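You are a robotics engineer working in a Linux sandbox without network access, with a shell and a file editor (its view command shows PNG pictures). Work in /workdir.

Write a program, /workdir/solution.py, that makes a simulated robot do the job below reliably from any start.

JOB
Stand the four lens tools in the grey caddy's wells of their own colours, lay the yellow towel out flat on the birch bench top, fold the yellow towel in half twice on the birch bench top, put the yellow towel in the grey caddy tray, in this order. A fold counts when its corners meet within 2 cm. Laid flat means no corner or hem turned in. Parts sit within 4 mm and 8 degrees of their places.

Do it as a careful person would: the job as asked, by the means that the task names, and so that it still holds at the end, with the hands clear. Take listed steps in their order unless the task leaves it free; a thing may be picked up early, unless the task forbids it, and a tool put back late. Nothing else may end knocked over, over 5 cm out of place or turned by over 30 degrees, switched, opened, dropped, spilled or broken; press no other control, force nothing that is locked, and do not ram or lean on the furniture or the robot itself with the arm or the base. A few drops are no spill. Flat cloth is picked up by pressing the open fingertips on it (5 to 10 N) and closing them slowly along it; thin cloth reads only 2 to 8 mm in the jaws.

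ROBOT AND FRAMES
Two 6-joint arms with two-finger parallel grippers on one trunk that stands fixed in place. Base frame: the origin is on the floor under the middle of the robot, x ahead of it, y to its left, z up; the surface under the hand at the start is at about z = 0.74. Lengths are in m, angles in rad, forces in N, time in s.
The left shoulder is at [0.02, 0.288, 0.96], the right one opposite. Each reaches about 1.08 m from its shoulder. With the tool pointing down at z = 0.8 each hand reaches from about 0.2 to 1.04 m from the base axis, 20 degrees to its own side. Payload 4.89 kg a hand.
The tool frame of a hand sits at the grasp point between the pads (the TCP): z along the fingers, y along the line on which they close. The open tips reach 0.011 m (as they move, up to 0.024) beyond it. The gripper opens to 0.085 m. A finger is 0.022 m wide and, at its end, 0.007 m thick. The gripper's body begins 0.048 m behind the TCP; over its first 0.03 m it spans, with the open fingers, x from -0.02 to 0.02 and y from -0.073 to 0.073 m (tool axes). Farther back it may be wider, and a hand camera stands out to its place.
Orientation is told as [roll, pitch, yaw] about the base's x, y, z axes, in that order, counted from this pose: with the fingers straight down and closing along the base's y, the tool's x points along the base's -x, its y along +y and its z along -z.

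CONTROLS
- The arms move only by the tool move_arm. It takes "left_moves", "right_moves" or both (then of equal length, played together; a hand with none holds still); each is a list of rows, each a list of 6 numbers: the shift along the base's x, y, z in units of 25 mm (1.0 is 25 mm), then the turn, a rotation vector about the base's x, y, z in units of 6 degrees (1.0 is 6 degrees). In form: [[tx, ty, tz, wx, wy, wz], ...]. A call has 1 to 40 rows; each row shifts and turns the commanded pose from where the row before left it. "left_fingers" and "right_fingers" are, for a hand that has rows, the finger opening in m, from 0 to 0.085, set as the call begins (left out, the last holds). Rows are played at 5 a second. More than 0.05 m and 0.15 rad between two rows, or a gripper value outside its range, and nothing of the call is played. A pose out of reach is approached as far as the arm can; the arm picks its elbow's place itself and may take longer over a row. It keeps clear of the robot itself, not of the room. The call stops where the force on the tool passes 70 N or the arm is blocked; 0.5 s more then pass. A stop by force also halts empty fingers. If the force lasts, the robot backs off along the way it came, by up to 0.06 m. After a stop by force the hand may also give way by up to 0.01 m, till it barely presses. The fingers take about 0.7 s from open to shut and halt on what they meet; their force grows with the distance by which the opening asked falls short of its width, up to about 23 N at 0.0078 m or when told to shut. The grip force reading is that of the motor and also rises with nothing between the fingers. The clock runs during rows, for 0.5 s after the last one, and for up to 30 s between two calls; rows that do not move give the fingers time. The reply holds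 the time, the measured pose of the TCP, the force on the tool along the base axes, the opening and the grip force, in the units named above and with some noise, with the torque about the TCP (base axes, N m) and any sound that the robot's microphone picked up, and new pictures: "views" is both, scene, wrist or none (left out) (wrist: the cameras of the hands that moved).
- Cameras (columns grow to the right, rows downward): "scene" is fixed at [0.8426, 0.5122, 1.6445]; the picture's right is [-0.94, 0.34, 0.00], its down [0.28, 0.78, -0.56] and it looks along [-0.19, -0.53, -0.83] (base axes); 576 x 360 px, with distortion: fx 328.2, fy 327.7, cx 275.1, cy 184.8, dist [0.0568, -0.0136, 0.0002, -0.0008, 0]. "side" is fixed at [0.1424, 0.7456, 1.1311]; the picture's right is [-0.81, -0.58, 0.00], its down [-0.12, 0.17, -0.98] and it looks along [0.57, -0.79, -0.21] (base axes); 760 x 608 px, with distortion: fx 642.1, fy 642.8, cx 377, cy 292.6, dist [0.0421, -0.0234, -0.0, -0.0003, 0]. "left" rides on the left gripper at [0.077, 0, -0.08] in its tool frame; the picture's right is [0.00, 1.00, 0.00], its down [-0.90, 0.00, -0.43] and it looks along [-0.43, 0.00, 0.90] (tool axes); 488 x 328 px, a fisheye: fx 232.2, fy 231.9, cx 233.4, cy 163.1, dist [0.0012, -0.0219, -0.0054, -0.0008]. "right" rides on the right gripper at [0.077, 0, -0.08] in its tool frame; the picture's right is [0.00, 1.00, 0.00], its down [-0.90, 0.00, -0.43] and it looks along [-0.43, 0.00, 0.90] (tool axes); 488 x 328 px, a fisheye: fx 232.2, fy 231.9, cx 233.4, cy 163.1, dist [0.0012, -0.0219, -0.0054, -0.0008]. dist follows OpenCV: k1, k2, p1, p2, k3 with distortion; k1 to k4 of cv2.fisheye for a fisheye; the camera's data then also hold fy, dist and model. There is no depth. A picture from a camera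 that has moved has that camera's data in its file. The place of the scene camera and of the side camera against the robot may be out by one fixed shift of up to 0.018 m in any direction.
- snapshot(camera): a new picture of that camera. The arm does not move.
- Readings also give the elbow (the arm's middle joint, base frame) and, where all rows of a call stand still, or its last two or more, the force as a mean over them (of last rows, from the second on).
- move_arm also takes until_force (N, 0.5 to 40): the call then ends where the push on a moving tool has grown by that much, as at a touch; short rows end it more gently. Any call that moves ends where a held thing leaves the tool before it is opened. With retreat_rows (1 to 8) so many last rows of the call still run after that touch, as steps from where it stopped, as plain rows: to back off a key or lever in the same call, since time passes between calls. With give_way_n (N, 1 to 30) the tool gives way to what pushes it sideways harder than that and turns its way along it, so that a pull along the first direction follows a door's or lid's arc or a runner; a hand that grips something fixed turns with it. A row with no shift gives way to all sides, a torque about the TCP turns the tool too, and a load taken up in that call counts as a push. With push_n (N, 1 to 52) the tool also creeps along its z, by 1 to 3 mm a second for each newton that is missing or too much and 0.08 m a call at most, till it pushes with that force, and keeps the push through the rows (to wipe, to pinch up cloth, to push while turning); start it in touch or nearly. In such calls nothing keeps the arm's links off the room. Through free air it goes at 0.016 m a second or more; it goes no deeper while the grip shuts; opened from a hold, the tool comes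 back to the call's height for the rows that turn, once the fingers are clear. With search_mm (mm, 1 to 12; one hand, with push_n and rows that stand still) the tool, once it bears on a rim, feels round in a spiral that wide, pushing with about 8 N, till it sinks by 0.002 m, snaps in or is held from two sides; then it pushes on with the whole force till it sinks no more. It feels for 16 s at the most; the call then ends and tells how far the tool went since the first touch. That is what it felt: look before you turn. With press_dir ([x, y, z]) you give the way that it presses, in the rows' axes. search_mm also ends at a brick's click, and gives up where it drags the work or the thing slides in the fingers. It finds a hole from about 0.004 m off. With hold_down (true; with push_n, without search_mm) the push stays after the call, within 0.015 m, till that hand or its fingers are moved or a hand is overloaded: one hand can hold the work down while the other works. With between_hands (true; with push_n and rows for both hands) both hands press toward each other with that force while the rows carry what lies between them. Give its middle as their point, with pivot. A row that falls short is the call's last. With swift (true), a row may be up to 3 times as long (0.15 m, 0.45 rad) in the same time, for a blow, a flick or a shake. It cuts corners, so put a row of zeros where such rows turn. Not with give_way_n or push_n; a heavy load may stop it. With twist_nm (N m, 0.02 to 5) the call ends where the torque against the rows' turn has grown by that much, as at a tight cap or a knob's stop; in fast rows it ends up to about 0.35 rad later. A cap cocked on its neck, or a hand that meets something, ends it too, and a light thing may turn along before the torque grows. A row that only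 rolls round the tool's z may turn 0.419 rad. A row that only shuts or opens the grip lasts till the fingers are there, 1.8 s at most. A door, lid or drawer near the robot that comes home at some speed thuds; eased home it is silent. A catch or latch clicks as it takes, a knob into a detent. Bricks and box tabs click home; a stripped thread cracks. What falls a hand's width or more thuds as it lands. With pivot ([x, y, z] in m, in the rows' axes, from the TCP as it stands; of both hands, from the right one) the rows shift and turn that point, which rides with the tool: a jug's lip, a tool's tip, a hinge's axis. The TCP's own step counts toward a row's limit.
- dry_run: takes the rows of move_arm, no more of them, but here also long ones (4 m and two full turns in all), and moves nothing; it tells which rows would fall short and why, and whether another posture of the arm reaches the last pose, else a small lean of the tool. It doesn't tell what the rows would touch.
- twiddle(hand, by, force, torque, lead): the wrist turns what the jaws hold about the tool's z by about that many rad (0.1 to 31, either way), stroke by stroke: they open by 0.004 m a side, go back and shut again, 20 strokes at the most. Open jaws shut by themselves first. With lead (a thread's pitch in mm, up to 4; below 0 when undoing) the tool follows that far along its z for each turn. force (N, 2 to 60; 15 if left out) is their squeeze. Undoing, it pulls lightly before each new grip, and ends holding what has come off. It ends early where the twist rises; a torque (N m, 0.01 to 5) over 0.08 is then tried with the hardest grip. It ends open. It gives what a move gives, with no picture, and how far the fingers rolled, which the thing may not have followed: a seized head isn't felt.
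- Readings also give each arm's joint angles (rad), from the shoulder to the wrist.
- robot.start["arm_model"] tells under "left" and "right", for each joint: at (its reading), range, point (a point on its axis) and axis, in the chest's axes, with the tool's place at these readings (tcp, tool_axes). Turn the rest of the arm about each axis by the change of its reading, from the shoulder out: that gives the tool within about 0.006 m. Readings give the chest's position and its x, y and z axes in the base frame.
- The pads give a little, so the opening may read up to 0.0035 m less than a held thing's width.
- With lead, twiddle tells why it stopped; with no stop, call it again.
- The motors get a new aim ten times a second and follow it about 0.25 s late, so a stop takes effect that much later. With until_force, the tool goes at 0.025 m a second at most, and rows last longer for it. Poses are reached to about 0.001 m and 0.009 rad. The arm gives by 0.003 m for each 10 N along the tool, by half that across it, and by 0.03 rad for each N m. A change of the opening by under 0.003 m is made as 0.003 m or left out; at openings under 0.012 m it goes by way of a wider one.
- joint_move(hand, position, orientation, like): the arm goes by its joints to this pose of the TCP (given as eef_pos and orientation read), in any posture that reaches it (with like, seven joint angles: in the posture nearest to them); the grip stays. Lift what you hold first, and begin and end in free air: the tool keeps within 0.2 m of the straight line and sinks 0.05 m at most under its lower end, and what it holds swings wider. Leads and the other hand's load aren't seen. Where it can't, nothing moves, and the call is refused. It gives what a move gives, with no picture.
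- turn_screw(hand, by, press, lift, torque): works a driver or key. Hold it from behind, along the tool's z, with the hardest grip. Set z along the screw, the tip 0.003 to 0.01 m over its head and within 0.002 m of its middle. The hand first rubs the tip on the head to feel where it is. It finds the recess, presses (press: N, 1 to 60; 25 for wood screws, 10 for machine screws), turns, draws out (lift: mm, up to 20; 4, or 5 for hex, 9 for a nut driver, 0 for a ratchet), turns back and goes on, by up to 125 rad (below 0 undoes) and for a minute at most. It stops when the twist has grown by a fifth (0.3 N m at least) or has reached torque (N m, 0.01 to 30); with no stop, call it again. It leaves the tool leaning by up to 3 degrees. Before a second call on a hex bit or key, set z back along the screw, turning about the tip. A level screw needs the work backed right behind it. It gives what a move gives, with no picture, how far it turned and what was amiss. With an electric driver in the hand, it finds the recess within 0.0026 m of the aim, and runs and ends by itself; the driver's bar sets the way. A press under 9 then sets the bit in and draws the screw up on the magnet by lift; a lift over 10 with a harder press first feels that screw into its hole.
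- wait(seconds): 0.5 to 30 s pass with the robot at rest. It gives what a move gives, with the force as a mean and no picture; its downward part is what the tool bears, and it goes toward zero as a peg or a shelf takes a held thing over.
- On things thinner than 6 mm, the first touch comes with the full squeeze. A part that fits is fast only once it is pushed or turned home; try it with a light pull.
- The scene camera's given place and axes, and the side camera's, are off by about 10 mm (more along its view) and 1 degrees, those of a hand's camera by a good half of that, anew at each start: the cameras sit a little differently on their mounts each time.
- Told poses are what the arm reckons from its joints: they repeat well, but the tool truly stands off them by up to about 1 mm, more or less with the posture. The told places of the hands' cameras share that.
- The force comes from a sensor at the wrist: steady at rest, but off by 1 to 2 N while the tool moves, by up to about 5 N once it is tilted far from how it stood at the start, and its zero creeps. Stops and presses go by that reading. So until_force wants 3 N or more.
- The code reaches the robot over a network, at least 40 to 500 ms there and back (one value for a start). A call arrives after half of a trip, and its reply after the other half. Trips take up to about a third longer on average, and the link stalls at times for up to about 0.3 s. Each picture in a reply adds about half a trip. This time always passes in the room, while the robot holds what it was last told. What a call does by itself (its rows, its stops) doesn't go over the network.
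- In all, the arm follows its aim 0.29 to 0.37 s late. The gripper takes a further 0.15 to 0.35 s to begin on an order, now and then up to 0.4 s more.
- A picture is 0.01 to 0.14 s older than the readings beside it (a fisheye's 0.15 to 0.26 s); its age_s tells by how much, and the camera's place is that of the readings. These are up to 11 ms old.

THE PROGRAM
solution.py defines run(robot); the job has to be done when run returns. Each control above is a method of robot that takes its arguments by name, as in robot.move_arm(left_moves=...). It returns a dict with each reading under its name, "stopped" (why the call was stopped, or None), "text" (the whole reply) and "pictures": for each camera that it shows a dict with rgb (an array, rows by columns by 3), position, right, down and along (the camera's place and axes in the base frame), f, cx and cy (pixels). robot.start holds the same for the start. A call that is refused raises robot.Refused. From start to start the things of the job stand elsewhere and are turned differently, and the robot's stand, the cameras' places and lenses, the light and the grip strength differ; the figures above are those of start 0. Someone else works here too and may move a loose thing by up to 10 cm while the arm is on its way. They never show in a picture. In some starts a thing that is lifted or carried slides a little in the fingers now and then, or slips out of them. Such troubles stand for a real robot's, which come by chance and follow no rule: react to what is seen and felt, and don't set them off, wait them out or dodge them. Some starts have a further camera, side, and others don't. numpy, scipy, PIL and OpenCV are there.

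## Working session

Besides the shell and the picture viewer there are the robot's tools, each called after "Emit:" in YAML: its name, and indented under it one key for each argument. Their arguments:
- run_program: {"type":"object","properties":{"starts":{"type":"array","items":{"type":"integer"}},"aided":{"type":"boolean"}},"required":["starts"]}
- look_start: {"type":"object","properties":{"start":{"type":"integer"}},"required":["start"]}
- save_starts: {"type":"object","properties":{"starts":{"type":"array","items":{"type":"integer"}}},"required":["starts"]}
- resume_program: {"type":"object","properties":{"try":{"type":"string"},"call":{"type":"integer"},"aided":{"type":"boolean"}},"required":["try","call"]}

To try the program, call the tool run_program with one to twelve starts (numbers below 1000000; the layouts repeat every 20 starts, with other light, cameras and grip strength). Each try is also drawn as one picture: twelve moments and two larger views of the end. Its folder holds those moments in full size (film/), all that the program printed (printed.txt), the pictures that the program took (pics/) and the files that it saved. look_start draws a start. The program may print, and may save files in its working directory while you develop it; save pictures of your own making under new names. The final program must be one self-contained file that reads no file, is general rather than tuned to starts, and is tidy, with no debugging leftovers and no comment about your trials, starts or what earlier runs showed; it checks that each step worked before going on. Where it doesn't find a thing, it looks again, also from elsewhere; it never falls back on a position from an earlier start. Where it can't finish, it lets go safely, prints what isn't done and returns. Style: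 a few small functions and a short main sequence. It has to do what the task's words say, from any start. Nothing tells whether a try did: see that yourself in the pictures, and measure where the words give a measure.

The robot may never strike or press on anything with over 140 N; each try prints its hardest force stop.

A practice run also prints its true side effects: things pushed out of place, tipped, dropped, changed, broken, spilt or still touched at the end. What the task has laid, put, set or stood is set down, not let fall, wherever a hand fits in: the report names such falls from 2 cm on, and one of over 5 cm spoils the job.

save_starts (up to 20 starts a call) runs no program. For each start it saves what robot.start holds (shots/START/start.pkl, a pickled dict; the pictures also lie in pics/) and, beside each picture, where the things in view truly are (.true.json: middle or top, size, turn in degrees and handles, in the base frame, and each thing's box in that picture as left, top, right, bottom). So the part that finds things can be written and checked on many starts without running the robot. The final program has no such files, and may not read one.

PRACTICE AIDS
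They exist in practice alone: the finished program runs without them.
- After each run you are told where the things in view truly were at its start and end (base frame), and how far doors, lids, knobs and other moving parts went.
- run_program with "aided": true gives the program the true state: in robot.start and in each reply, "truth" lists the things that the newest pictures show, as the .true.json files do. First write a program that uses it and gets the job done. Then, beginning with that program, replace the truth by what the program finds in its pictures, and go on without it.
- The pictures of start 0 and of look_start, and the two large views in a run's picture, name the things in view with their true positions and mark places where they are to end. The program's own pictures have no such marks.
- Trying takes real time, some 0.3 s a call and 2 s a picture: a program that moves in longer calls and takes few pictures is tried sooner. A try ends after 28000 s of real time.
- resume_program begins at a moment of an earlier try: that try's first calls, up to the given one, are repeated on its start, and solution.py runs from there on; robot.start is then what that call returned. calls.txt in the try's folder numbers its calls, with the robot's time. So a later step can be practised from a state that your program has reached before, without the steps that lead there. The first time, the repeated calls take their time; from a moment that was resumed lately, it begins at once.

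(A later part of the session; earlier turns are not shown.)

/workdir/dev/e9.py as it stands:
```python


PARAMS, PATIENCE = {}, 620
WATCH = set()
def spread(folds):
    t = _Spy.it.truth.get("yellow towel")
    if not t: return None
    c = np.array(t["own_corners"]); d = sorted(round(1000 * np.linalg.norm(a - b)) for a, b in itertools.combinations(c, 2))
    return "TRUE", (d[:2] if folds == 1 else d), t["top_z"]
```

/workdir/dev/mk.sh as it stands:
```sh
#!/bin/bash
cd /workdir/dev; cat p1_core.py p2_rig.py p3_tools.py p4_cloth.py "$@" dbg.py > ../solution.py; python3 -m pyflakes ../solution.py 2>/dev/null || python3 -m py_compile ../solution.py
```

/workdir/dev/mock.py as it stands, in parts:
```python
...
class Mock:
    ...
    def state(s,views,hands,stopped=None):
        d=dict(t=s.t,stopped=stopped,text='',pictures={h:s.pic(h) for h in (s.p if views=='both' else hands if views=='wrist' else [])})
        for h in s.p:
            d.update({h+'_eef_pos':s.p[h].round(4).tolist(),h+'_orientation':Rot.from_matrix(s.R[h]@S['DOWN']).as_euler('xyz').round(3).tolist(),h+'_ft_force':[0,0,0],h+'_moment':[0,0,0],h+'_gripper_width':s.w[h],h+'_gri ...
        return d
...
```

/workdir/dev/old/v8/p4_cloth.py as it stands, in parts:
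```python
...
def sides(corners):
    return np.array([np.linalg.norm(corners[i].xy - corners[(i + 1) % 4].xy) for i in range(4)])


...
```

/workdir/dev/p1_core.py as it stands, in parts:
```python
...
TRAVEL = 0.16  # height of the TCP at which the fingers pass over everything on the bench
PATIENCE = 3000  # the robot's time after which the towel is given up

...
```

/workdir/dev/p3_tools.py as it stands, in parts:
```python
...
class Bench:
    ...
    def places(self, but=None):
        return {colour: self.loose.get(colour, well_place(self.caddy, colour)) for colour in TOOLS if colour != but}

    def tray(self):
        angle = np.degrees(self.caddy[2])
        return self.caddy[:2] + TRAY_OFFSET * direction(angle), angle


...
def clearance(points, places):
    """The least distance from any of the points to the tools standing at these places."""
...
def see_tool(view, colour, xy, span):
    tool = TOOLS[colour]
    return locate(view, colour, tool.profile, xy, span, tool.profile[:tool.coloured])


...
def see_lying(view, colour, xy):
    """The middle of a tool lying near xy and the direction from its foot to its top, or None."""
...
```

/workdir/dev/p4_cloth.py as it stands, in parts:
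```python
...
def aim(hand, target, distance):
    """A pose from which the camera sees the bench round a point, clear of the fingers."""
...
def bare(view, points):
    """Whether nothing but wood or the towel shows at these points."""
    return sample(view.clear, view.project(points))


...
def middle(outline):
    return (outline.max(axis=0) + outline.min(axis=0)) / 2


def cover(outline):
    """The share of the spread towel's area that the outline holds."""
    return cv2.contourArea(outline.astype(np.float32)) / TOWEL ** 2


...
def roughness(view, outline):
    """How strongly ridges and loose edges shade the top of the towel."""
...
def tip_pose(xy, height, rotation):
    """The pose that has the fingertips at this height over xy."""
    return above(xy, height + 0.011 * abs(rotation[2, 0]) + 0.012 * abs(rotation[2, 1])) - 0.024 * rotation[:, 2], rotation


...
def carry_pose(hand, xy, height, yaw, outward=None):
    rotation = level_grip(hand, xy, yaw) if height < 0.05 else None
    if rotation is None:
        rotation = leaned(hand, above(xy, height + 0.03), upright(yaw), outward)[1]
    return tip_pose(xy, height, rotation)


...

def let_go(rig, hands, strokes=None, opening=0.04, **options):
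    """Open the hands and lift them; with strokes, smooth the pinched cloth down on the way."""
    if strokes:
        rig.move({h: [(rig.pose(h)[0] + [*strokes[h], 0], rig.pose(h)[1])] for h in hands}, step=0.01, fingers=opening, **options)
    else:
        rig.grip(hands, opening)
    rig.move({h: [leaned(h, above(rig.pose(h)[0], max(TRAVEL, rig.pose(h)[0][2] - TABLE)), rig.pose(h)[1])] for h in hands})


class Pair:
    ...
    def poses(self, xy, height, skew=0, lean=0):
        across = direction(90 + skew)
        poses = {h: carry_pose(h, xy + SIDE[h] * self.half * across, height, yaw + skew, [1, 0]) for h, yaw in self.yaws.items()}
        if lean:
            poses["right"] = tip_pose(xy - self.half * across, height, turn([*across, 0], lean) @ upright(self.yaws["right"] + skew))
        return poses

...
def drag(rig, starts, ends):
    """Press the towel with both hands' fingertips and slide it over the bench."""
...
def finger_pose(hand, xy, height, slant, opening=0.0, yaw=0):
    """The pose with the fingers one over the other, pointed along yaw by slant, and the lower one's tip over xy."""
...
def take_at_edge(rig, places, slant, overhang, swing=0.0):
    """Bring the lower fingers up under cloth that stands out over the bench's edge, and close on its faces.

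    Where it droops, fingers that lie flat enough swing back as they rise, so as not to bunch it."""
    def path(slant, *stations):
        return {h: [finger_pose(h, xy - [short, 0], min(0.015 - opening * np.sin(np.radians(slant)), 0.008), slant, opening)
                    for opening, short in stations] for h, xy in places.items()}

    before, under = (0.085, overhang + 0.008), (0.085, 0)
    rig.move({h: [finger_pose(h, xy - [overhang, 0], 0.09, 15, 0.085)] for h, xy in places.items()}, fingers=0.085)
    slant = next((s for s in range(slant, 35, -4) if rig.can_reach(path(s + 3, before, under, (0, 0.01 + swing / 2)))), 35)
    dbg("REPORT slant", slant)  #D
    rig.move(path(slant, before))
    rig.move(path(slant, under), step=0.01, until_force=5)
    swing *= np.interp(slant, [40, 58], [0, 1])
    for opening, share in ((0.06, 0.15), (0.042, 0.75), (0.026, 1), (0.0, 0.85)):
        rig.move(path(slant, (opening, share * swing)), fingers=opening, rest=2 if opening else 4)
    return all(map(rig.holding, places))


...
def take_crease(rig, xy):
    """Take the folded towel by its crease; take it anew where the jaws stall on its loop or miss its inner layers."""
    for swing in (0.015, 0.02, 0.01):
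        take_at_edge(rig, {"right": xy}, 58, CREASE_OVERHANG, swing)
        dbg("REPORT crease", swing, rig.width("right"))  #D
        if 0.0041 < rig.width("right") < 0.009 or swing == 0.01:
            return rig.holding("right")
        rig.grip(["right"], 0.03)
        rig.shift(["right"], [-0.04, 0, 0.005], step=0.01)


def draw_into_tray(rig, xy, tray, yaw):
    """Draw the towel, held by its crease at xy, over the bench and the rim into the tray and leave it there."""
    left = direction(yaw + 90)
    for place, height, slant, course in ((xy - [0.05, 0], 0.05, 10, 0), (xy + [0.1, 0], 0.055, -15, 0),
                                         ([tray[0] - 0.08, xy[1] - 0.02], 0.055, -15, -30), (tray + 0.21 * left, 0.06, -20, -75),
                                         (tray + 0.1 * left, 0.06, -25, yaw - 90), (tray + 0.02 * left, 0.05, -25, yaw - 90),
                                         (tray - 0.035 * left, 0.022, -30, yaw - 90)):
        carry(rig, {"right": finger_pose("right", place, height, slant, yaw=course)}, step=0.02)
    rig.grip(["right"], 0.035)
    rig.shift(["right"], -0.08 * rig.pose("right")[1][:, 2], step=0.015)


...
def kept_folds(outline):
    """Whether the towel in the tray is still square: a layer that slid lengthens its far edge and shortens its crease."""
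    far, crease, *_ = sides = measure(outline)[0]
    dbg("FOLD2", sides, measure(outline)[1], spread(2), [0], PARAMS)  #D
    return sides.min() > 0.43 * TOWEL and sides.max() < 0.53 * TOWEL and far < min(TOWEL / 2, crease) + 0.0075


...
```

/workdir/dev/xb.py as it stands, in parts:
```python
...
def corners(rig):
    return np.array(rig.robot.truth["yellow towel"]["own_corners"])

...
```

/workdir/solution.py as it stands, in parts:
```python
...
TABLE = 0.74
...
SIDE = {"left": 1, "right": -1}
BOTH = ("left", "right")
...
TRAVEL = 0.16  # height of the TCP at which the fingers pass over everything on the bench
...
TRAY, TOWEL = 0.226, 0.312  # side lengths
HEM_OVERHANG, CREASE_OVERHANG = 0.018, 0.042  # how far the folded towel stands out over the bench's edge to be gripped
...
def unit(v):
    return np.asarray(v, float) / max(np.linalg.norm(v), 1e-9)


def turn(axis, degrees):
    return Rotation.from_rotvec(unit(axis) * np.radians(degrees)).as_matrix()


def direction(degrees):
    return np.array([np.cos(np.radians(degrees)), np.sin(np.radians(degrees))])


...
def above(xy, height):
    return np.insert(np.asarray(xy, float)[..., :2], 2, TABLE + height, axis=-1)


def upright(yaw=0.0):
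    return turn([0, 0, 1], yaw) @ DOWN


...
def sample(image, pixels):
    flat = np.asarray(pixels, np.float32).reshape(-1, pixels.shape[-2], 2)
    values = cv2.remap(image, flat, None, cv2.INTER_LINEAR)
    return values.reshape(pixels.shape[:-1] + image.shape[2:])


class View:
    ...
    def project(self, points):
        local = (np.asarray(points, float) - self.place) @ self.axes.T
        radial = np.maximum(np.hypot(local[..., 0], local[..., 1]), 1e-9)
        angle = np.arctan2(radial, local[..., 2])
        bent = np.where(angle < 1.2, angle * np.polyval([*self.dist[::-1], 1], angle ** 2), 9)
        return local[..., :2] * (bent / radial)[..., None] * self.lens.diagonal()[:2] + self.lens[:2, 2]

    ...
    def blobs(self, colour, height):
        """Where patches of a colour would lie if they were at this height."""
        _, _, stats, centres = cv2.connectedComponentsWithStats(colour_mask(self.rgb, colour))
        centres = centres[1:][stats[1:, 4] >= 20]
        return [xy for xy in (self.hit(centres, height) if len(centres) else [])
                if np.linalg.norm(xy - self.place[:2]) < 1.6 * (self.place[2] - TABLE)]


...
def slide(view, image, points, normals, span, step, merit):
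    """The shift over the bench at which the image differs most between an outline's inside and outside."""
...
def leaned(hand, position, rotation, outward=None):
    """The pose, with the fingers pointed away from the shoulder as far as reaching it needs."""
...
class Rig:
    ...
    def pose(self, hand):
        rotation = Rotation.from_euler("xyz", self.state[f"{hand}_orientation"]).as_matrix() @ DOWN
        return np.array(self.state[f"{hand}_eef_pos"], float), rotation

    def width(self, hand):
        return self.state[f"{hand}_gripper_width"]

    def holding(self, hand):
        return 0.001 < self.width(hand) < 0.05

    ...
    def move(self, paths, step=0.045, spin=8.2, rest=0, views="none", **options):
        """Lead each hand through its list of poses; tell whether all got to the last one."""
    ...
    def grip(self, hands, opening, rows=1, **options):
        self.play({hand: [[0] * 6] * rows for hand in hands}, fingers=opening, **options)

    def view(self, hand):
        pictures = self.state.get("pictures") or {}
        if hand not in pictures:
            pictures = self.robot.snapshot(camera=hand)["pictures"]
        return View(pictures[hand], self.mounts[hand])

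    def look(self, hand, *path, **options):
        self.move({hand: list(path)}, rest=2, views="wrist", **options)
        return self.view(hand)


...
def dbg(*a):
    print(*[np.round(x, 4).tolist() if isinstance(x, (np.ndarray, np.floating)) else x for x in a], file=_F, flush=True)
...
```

View /tmp/a.png

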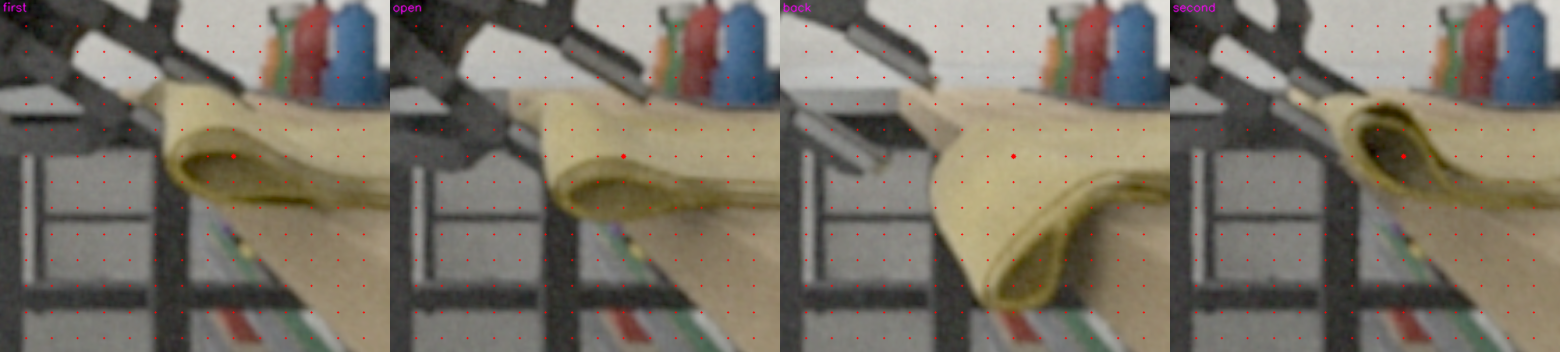

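```bash
cd /workdir/dev; sed -i 's/^PATIENCE = 3000/PATIENCE = 1800/' p1_core.py; cat > final.sh <<'E'
#!/bin/bash
cd /workdir/dev; cat p1_core.py p2_rig.py p3_tools.py p4_cloth.py | grep -v '#D' > ../solution.py; python3 -m pyflakes ../solution.py || python3 -m py_compile ../solution.py
E
chmod +x final.sh; ./final.sh; wc -l ../solution.py; awk 'length>120{print FILENAME": "FNR": "length": "$0}' p1_core.py p2_rig.py p3_tools.py p4_cloth.py | grep -v '#D'; grep -n 'dbg\|keep(\|PARAMS\|truth\|open(' ../solution.py
```

```text
1323 ../solution.py
p3_tools.py: 131: 122:     boxes = [((-0.011, 0.011), (half, half + 0.009), (0.0, 0.024)), ((-0.011, 0.011), (half, half + 0.015), (-0.02, 0.0)),
p3_tools.py: 165: 123:     sightings = [see_tool(view, colour, xy, 0.022) for xy in view.blobs(colour, 0.035) if np.linalg.norm(xy - well) > 0.02]
p3_tools.py: 179: 127:     bench.loose = {colour: xy for colour, (xy, _) in sorted(best.items(), key=lambda item: item[1][1] < 0.4) if xy is not None}
p3_tools.py: 280: 143:         left, on, right = (sample(view.rgb, view.project(above(top + k * (radius + 0.006) * direction(yaw + 90), radius))) for k in (1, 0, -1))
p3_tools.py: 290: 130:     places = [bench.caddy[:2] - 0.08 * direction(angle) + aside * direction(angle + 90) for aside in np.arange(-0.18, 0.13, 0.03)]
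p3_tools.py: 300: 122:     """If the tool lies on its side, take it with the hand leaning toward its top and stand it up; tell whether it lay."""
p3_tools.py: 301: 125:     lying = see_lying(rig.look("right", aim("right", bench.loose[colour], 0.28), fingers=0.085), colour, bench.loose[colour])
p4_cloth.py: 137: 127:     grid = np.stack(np.meshgrid(*map(np.arange, outline.min(axis=0) - 0.01, outline.max(axis=0) + 0.01, [0.001] * 2)), axis=-1)
p4_cloth.py: 146: 122:     return cover(outline) > 0.96 and sides.min() > 0.97 * TOWEL and gaps.max() < 0.011 and roughness(view, outline) < 0.04
p4_cloth.py: 160: 123:     return above(xy, height + 0.011 * abs(rotation[2, 0]) + 0.012 * abs(rotation[2, 1])) - 0.024 * rotation[:, 2], rotation
p4_cloth.py: 194: 121:     return bare(view, above(points[points[:, 2] < TABLE + 0.015], 0)).all() and clearance(points, bench.places()) > 0.008
p4_cloth.py: 217: 121:     shift, share = slide(view, mask, points, normals, span, span / 12, lambda d: d * np.outer(stay, stay).reshape(-1, 1))
p4_cloth.py: 242: 134:         plans = {h: p._replace(xy=p.xy + shifts.get(h, 0), edge=p.edge + shifts.get(h, 0)) if follow else p for h, p in plans.items()}
p4_cloth.py: 258: 128:         if rig.move({h: [pose] for h, pose in poses.items()}, **options) or "left the tool" not in (rig.state["stopped"] or ""):
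p4_cloth.py: 265: 130:         rig.move({h: [(rig.pose(h)[0] + [*strokes[h], 0], rig.pose(h)[1])] for h in hands}, step=0.01, fingers=opening, **options)
p4_cloth.py: 268: 124:     rig.move({h: [leaned(h, above(rig.pose(h)[0], max(TRAVEL, rig.pose(h)[0][2] - TABLE)), rig.pose(h)[1])] for h in hands})
p4_cloth.py: 282: 129:         poses = {h: carry_pose(h, xy + SIDE[h] * self.half * across, height, yaw + skew, [1, 0]) for h, yaw in self.yaws.items()}
p4_cloth.py: 284: 133:             poses["right"] = tip_pose(xy - self.half * across, height, turn([*across, 0], lean) @ upright(self.yaws["right"] + skew))
p4_cloth.py: 296: 129:         self.half += (self.rig.pose("left")[0] - self.rig.pose("right")[0] - poses["left"][0] + poses["right"][0])[1] / 2 - 0.003
p4_cloth.py: 313: 126:     farness, fullness = np.interp(cover(outline), [0.35, 0.45], [0.08, 0.3]), np.interp(cover(outline), [0.55, 0.9], [0.6, 5])
p4_cloth.py: 347: 122:     for xy, height in ((here, 0.38), (spot + [0.04, -0.1 * SIDE[hand]], 0.38), (spot + [-0.06, 0.15 * SIDE[hand]], 0.03)):
p4_cloth.py: 436: 133:     drag(rig, starts, {h: starts[h] + [bench.front + TOWEL + 0.025, bench.spot[1] + SIDE[h] * TOWEL / 2] - corners[h] for h in BOTH})
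p4_cloth.py: 441: 123:     start, end = (carry_pose(hand, corner + inset * unit(middle(outline) - corner), height, 0) for inset in (length, 0.01))
p4_cloth.py: 443: 121:     rig.move({hand: [leaned(hand, above(start[0], TRAVEL), start[1]), (start[0] + [0, 0, 0.04], start[1])]}, fingers=0.0)
p4_cloth.py: 529: 140:     for offset, height, skew in (((-0.05, 0.09), 0.17, 0), ((-0.05, 0.09), 0.08, 0), ((-0.02, 0.08), 0.08, -22), ((-0.01, 0.08), 0.08, -45),
p4_cloth.py: 552: 124:         return {h: [finger_pose(h, xy - [short, 0], min(0.015 - opening * np.sin(np.radians(slant)), 0.008), slant, opening)
p4_cloth.py: 557: 123:     slant = next((s for s in range(slant, 35, -4) if rig.can_reach(path(s + 3, before, under, (0, 0.01 + swing / 2)))), 35)
p4_cloth.py: 573: 132:     rig.move({h: [finger_pose(h, xy - [0.025, 0], 0.05, 25), finger_pose(h, xy - [0.055, 0], 0.13, 15)] for h, xy in grips.items()},
p4_cloth.py: 582: 123:     for ahead, height, slant in ((0, 0.93, 0), (0.35, 0.72, -10), (0.65, 0.45, -25), (0.85, 0.26, -40), (1.01, 0.15, -52)):
p4_cloth.py: 597: 124:         rig.move({"left": [carry_pose("left", crease, height, 0) for height in (0.045, 0.025)]}, fingers=opening, step=0.03)
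p4_cloth.py: 643: 129:                                          ([tray[0] - 0.08, xy[1] - 0.02], 0.055, -15, -30), (tray + 0.21 * left, 0.06, -20, -75),
p4_cloth.py: 644: 125:                                          (tray + 0.1 * left, 0.06, -25, yaw - 90), (tray + 0.02 * left, 0.05, -25, yaw - 90),
p4_cloth.py: 663: 122:     """Whether the towel in the tray is still square: a layer that slid lengthens its far edge and shortens its crease."""
python3.13: No module named pyflakes
```

```bash
cd /workdir/dev; mkdir -p old/v20; cp p?_*.py old/v20/; ./mk.sh e9.py; timeout 400 python3 mock.py 0.83 0.27 1 > /tmp/mock.out 2>&1; sed 's/ r=[0-9]*//' /tmp/mock/dbg.txt > /tmp/before.txt; python3 - <<'E'
def edit(f,pairs):
    s=open(f).read()
    for a,b in pairs:
        assert s.count(a)==1,(s.count(a),a)
        s=s.replace(a,b)
    open(f,'w').write(s)
edit('p3_tools.py',[
('''    boxes = [((-0.011, 0.011), (half, half + 0.009), (0.0, 0.024)), ((-0.011, 0.011), (half, half + 0.015), (-0.02, 0.0)),
             ((-0.018, 0.018), (half, half + 0.032), (-0.05, -0.02)), ((-0.02, 0.02), (0, 0.068), (-0.078, -0.048)),
             ((-0.055, 0.1), (0, 0.02), (-0.1, -0.072)), ((-0.04, 0.04), (0, 0.045), (-0.12, -0.078))]
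''','''    boxes = [((-0.011, 0.011), (half, half + 0.009), (0.0, 0.024)),
             ((-0.011, 0.011), (half, half + 0.015), (-0.02, 0.0)),
             ((-0.018, 0.018), (half, half + 0.032), (-0.05, -0.02)),
             ((-0.02, 0.02), (0, 0.068), (-0.078, -0.048)),
             ((-0.055, 0.1), (0, 0.02), (-0.1, -0.072)),
             ((-0.04, 0.04), (0, 0.045), (-0.12, -0.078))]
'''),
('''    sightings = [see_tool(view, colour, xy, 0.022) for xy in view.blobs(colour, 0.035) if np.linalg.norm(xy - well) > 0.02]
''','''    sightings = [see_tool(view, colour, xy, 0.022) for xy in view.blobs(colour, 0.035)
                 if np.linalg.norm(xy - well) > 0.02]
'''),
('''    bench.loose = {colour: xy for colour, (xy, _) in sorted(best.items(), key=lambda item: item[1][1] < 0.4) if xy is not None}
''','''    clearest_first = sorted(best.items(), key=lambda item: item[1][1] < 0.4)
    bench.loose = {colour: xy for colour, (xy, _) in clearest_first if xy is not None}
'''),
('''        left, on, right = (sample(view.rgb, view.project(above(top + k * (radius + 0.006) * direction(yaw + 90), radius))) for k in (1, 0, -1))
''','''        aside = (radius + 0.006) * direction(yaw + 90)
        left, on, right = (sample(view.rgb, view.project(above(top + k * aside, radius))) for k in (1, 0, -1))
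'''),
('''    places = [bench.caddy[:2] - 0.08 * direction(angle) + aside * direction(angle + 90) for aside in np.arange(-0.18, 0.13, 0.03)]
''','''    places = [bench.caddy[:2] - 0.08 * direction(angle) + aside * direction(angle + 90)
              for aside in np.arange(-0.18, 0.13, 0.03)]
'''),
('''If the tool lies on its side, take it with the hand leaning toward its top and stand it up; tell whether it lay.''','''If the tool lies on its side, take it with the hand leaning toward its top and stand it up; tell if it lay.'''),
('''    lying = see_lying(rig.look("right", aim("right", bench.loose[colour], 0.28), fingers=0.085), colour, bench.loose[colour])
''','''    view = rig.look("right", aim("right", bench.loose[colour], 0.28), fingers=0.085)
    lying = see_lying(view, colour, bench.loose[colour])
'''),
])
edit('p4_cloth.py',[
('''    grid = np.stack(np.meshgrid(*map(np.arange, outline.min(axis=0) - 0.01, outline.max(axis=0) + 0.01, [0.001] * 2)), axis=-1)
''','''    axes = map(np.arange, outline.min(axis=0) - 0.01, outline.max(axis=0) + 0.01, [0.001] * 2)
    grid = np.stack(np.meshgrid(*axes), axis=-1)
'''),
('''    return cover(outline) > 0.96 and sides.min() > 0.97 * TOWEL and gaps.max() < 0.011 and roughness(view, outline) < 0.04
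''','''    return (cover(outline) > 0.96 and sides.min() > 0.97 * TOWEL and gaps.max() < 0.011
            and roughness(view, outline) < 0.04)
'''),
('''    return above(xy, height + 0.011 * abs(rotation[2, 0]) + 0.012 * abs(rotation[2, 1])) - 0.024 * rotation[:, 2], rotation
''','''    tips = above(xy, height + 0.011 * abs(rotation[2, 0]) + 0.012 * abs(rotation[2, 1]))
    return tips - 0.024 * rotation[:, 2], rotation
'''),
('''    return bare(view, above(points[points[:, 2] < TABLE + 0.015], 0)).all() and clearance(points, bench.places()) > 0.008
''','''    low = points[points[:, 2] < TABLE + 0.015]
    return bare(view, above(low, 0)).all() and clearance(points, bench.places()) > 0.008
'''),
('''    shift, share = slide(view, mask, points, normals, span, span / 12, lambda d: d * np.outer(stay, stay).reshape(-1, 1))
''','''    weights = np.outer(stay, stay).reshape(-1, 1)
    shift, share = slide(view, mask, points, normals, span, span / 12, lambda d: d * weights)
'''),
('''        plans = {h: p._replace(xy=p.xy + shifts.get(h, 0), edge=p.edge + shifts.get(h, 0)) if follow else p for h, p in plans.items()}
''','''        if follow:
            plans = {h: p._replace(xy=p.xy + shifts.get(h, 0), edge=p.edge + shifts.get(h, 0))
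                     for h, p in plans.items()}
'''),
('''        if rig.move({h: [pose] for h, pose in poses.items()}, **options) or "left the tool" not in (rig.state["stopped"] or ""):
''','''        arrived = rig.move({h: [pose] for h, pose in poses.items()}, **options)
        if arrived or "left the tool" not in (rig.state["stopped"] or ""):
'''),
('''def let_go(rig, hands, strokes=None, opening=0.04, **options):''','''def let_go(rig, hands, strokes=None, opening=0.04):'''),
('''        rig.move({h: [(rig.pose(h)[0] + [*strokes[h], 0], rig.pose(h)[1])] for h in hands}, step=0.01, fingers=opening, **options)
''','''        rig.move({h: [(rig.pose(h)[0] + [*strokes[h], 0], rig.pose(h)[1])] for h in hands}, step=0.01, fingers=opening)
'''),
('''    rig.move({h: [leaned(h, above(rig.pose(h)[0], max(TRAVEL, rig.pose(h)[0][2] - TABLE)), rig.pose(h)[1])] for h in hands})
''','''    poses = {h: rig.pose(h) for h in hands}
    rig.move({h: [leaned(h, above(p, max(TRAVEL, p[2] - TABLE)), r)] for h, (p, r) in poses.items()})
'''),
('''        poses = {h: carry_pose(h, xy + SIDE[h] * self.half * across, height, yaw + skew, [1, 0]) for h, yaw in self.yaws.items()}
''','''        poses = {h: carry_pose(h, xy + SIDE[h] * self.half * across, height, yaw + skew, [1, 0])
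                 for h, yaw in self.yaws.items()}
'''),
('''            poses["right"] = tip_pose(xy - self.half * across, height, turn([*across, 0], lean) @ upright(self.yaws["right"] + skew))
''','''            rotation = turn([*across, 0], lean) @ upright(self.yaws["right"] + skew)
            poses["right"] = tip_pose(xy - self.half * across, height, rotation)
'''),
('''        self.half += (self.rig.pose("left")[0] - self.rig.pose("right")[0] - poses["left"][0] + poses["right"][0])[1] / 2 - 0.003
''','''        self.half += sum(SIDE[h] * (self.rig.pose(h)[0] - p)[1] for h, (p, _) in poses.items()) / 2 - 0.003
'''),
('''    farness, fullness = np.interp(cover(outline), [0.35, 0.45], [0.08, 0.3]), np.interp(cover(outline), [0.55, 0.9], [0.6, 5])
''','''    share = cover(outline)
    farness, fullness = np.interp(share, [0.35, 0.45], [0.08, 0.3]), np.interp(share, [0.55, 0.9], [0.6, 5])
'''),
('''    for xy, height in ((here, 0.38), (spot + [0.04, -0.1 * SIDE[hand]], 0.38), (spot + [-0.06, 0.15 * SIDE[hand]], 0.03)):
''','''    start, end = spot + [0.04, -0.1 * SIDE[hand]], spot + [-0.06, 0.15 * SIDE[hand]]
    for xy, height in ((here, 0.38), (start, 0.38), (end, 0.03)):
'''),
('''    drag(rig, starts, {h: starts[h] + [bench.front + TOWEL + 0.025, bench.spot[1] + SIDE[h] * TOWEL / 2] - corners[h] for h in BOTH})
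''','''    goals = {h: [bench.front + TOWEL + 0.025, bench.spot[1] + SIDE[h] * TOWEL / 2] for h in BOTH}
    drag(rig, starts, {h: starts[h] + goals[h] - corners[h] for h in BOTH})
'''),
('''    start, end = (carry_pose(hand, corner + inset * unit(middle(outline) - corner), height, 0) for inset in (length, 0.01))
''','''    inward = unit(middle(outline) - corner)
    start, end = (carry_pose(hand, corner + inset * inward, height, 0) for inset in (length, 0.01))
'''),
('''    rig.move({hand: [leaned(hand, above(start[0], TRAVEL), start[1]), (start[0] + [0, 0, 0.04], start[1])]}, fingers=0.0)
''','''    rig.move({hand: [leaned(hand, above(start[0], TRAVEL), start[1]), (start[0] + [0, 0, 0.04], start[1])]}, fingers=0)
'''),
('''    for offset, height, skew in (((-0.05, 0.09), 0.17, 0), ((-0.05, 0.09), 0.08, 0), ((-0.02, 0.08), 0.08, -22), ((-0.01, 0.08), 0.08, -45),
                                 ((0, 0.07), 0.075, -68), ((0, 0.05), 0.055, -90), ((0, 0), 0.008, -90)):
''','''    for offset, height, skew in (((-0.05, 0.09), 0.17, 0), ((-0.05, 0.09), 0.08, 0), ((-0.02, 0.08), 0.08, -22),
                                 ((-0.01, 0.08), 0.08, -45), ((0, 0.07), 0.075, -68), ((0, 0.05), 0.055, -90),
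                                 ((0, 0), 0.008, -90)):
'''),
('''        return {h: [finger_pose(h, xy - [short, 0], min(0.015 - opening * np.sin(np.radians(slant)), 0.008), slant, opening)
''','''        sine = np.sin(np.radians(slant))
        return {h: [finger_pose(h, xy - [short, 0], min(0.015 - opening * sine, 0.008), slant, opening)
'''),
('''    before, under = (0.085, overhang + 0.008), (0.085, 0)
''','''    before, under, shut = (0.085, overhang + 0.008), (0.085, 0), (0, 0.01 + swing / 2)
'''),
('''path(s + 3, before, under, (0, 0.01 + swing / 2))''','''path(s + 3, before, under, shut)'''),
('''    rig.move({h: [finger_pose(h, xy - [0.025, 0], 0.05, 25), finger_pose(h, xy - [0.055, 0], 0.13, 15)] for h, xy in grips.items()},
             step=0.015, rest=2, views="wrist")
''','''    rig.move({h: [finger_pose(h, xy - [0.025, 0], 0.05, 25), finger_pose(h, xy - [0.055, 0], 0.13, 15)]
              for h, xy in grips.items()}, step=0.015, rest=2, views="wrist")
'''),
('''    for ahead, height, slant in ((0, 0.93, 0), (0.35, 0.72, -10), (0.65, 0.45, -25), (0.85, 0.26, -40), (1.01, 0.15, -52)):
''','''    arc = (0, 0.93, 0), (0.35, 0.72, -10), (0.65, 0.45, -25), (0.85, 0.26, -40), (1.01, 0.15, -52)
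    for ahead, height, slant in arc:
'''),
('''        rig.move({"left": [carry_pose("left", crease, height, 0) for height in (0.045, 0.025)]}, fingers=opening, step=0.03)
        rig.move({"left": [carry_pose("left", crease, 0.01, 0)]}, step=0.01)
''','''        over, near, on = (carry_pose("left", crease, height, 0) for height in (0.045, 0.025, 0.01))
        rig.move({"left": [over, near]}, fingers=opening, step=0.03)
        rig.move({"left": [on]}, step=0.01)
'''),
('''    for place, height, slant, course in ((xy - [0.05, 0], 0.05, 10, 0), (xy + [0.1, 0], 0.055, -15, 0),
                                         ([tray[0] - 0.08, xy[1] - 0.02], 0.055, -15, -30), (tray + 0.21 * left, 0.06, -20, -75),
                                         (tray + 0.1 * left, 0.06, -25, yaw - 90), (tray + 0.02 * left, 0.05, -25, yaw - 90),
                                         (tray - 0.035 * left, 0.022, -30, yaw - 90)):
''','''    way = [(xy - [0.05, 0], 0.05, 10, 0), (xy + [0.1, 0], 0.055, -15, 0),
           ([tray[0] - 0.08, xy[1] - 0.02], 0.055, -15, -30), (tray + 0.21 * left, 0.06, -20, -75),
           (tray + 0.1 * left, 0.06, -25, yaw - 90), (tray + 0.02 * left, 0.05, -25, yaw - 90),
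           (tray - 0.035 * left, 0.022, -30, yaw - 90)]
    for place, height, slant, course in way:
'''),
('''Whether the towel in the tray is still square: a layer that slid lengthens its far edge and shortens its crease.''','''Whether the towel in the tray is still square: a layer that slid makes its far edge longer than its crease.'''),
('''    for swing in (0.015, 0.02, 0.01):
        take_at_edge(rig, {"right": xy}, 58, CREASE_OVERHANG, swing)
        dbg("REPORT crease", swing, rig.width("right"))  #D
        if 0.0041 < rig.width("right") < 0.009 or swing == 0.01:
            return rig.holding("right")
        rig.grip(["right"], 0.03)
        rig.shift(["right"], [-0.04, 0, 0.005], step=0.01)
''','''    for attempt, swing in enumerate((0.015, 0.02, 0.01)):
        if attempt:
            rig.grip(["right"], 0.03)
            rig.shift(["right"], [-0.04, 0, 0.005], step=0.01)
        take_at_edge(rig, {"right": xy}, 58, CREASE_OVERHANG, swing)
        dbg("REPORT crease", swing, rig.width("right"))  #D
        if 0.0041 < rig.width("right") < 0.009:
            break
    return rig.holding("right")
'''),
])
E
./mk.sh e9.py; timeout 400 python3 mock.py 0.83 0.27 1 > /tmp/mock.out 2>&1; tail -2 /tmp/mock.out; sed 's/ r=[0-9]*//' /tmp/mock/dbg.txt > /tmp/after.txt; diff /tmp/before.txt /tmp/after.txt | cut -c1-200 | head -12; wc -l /tmp/after.txt; grep 'REPORT crease' /tmp/after.txt;  awk 'length>120{print FILENAME": "FNR": "length}' p?_*.py | wc -l; ./final.sh 2>/dev/null; awk 'length>120{print FNR": "length}' ../solution.py
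```

```text
done
311 /tmp/after.txt
REPORT crease 0.015 0.002
REPORT crease 0.02 0.002
REPORT crease 0.01 0.002
1
```

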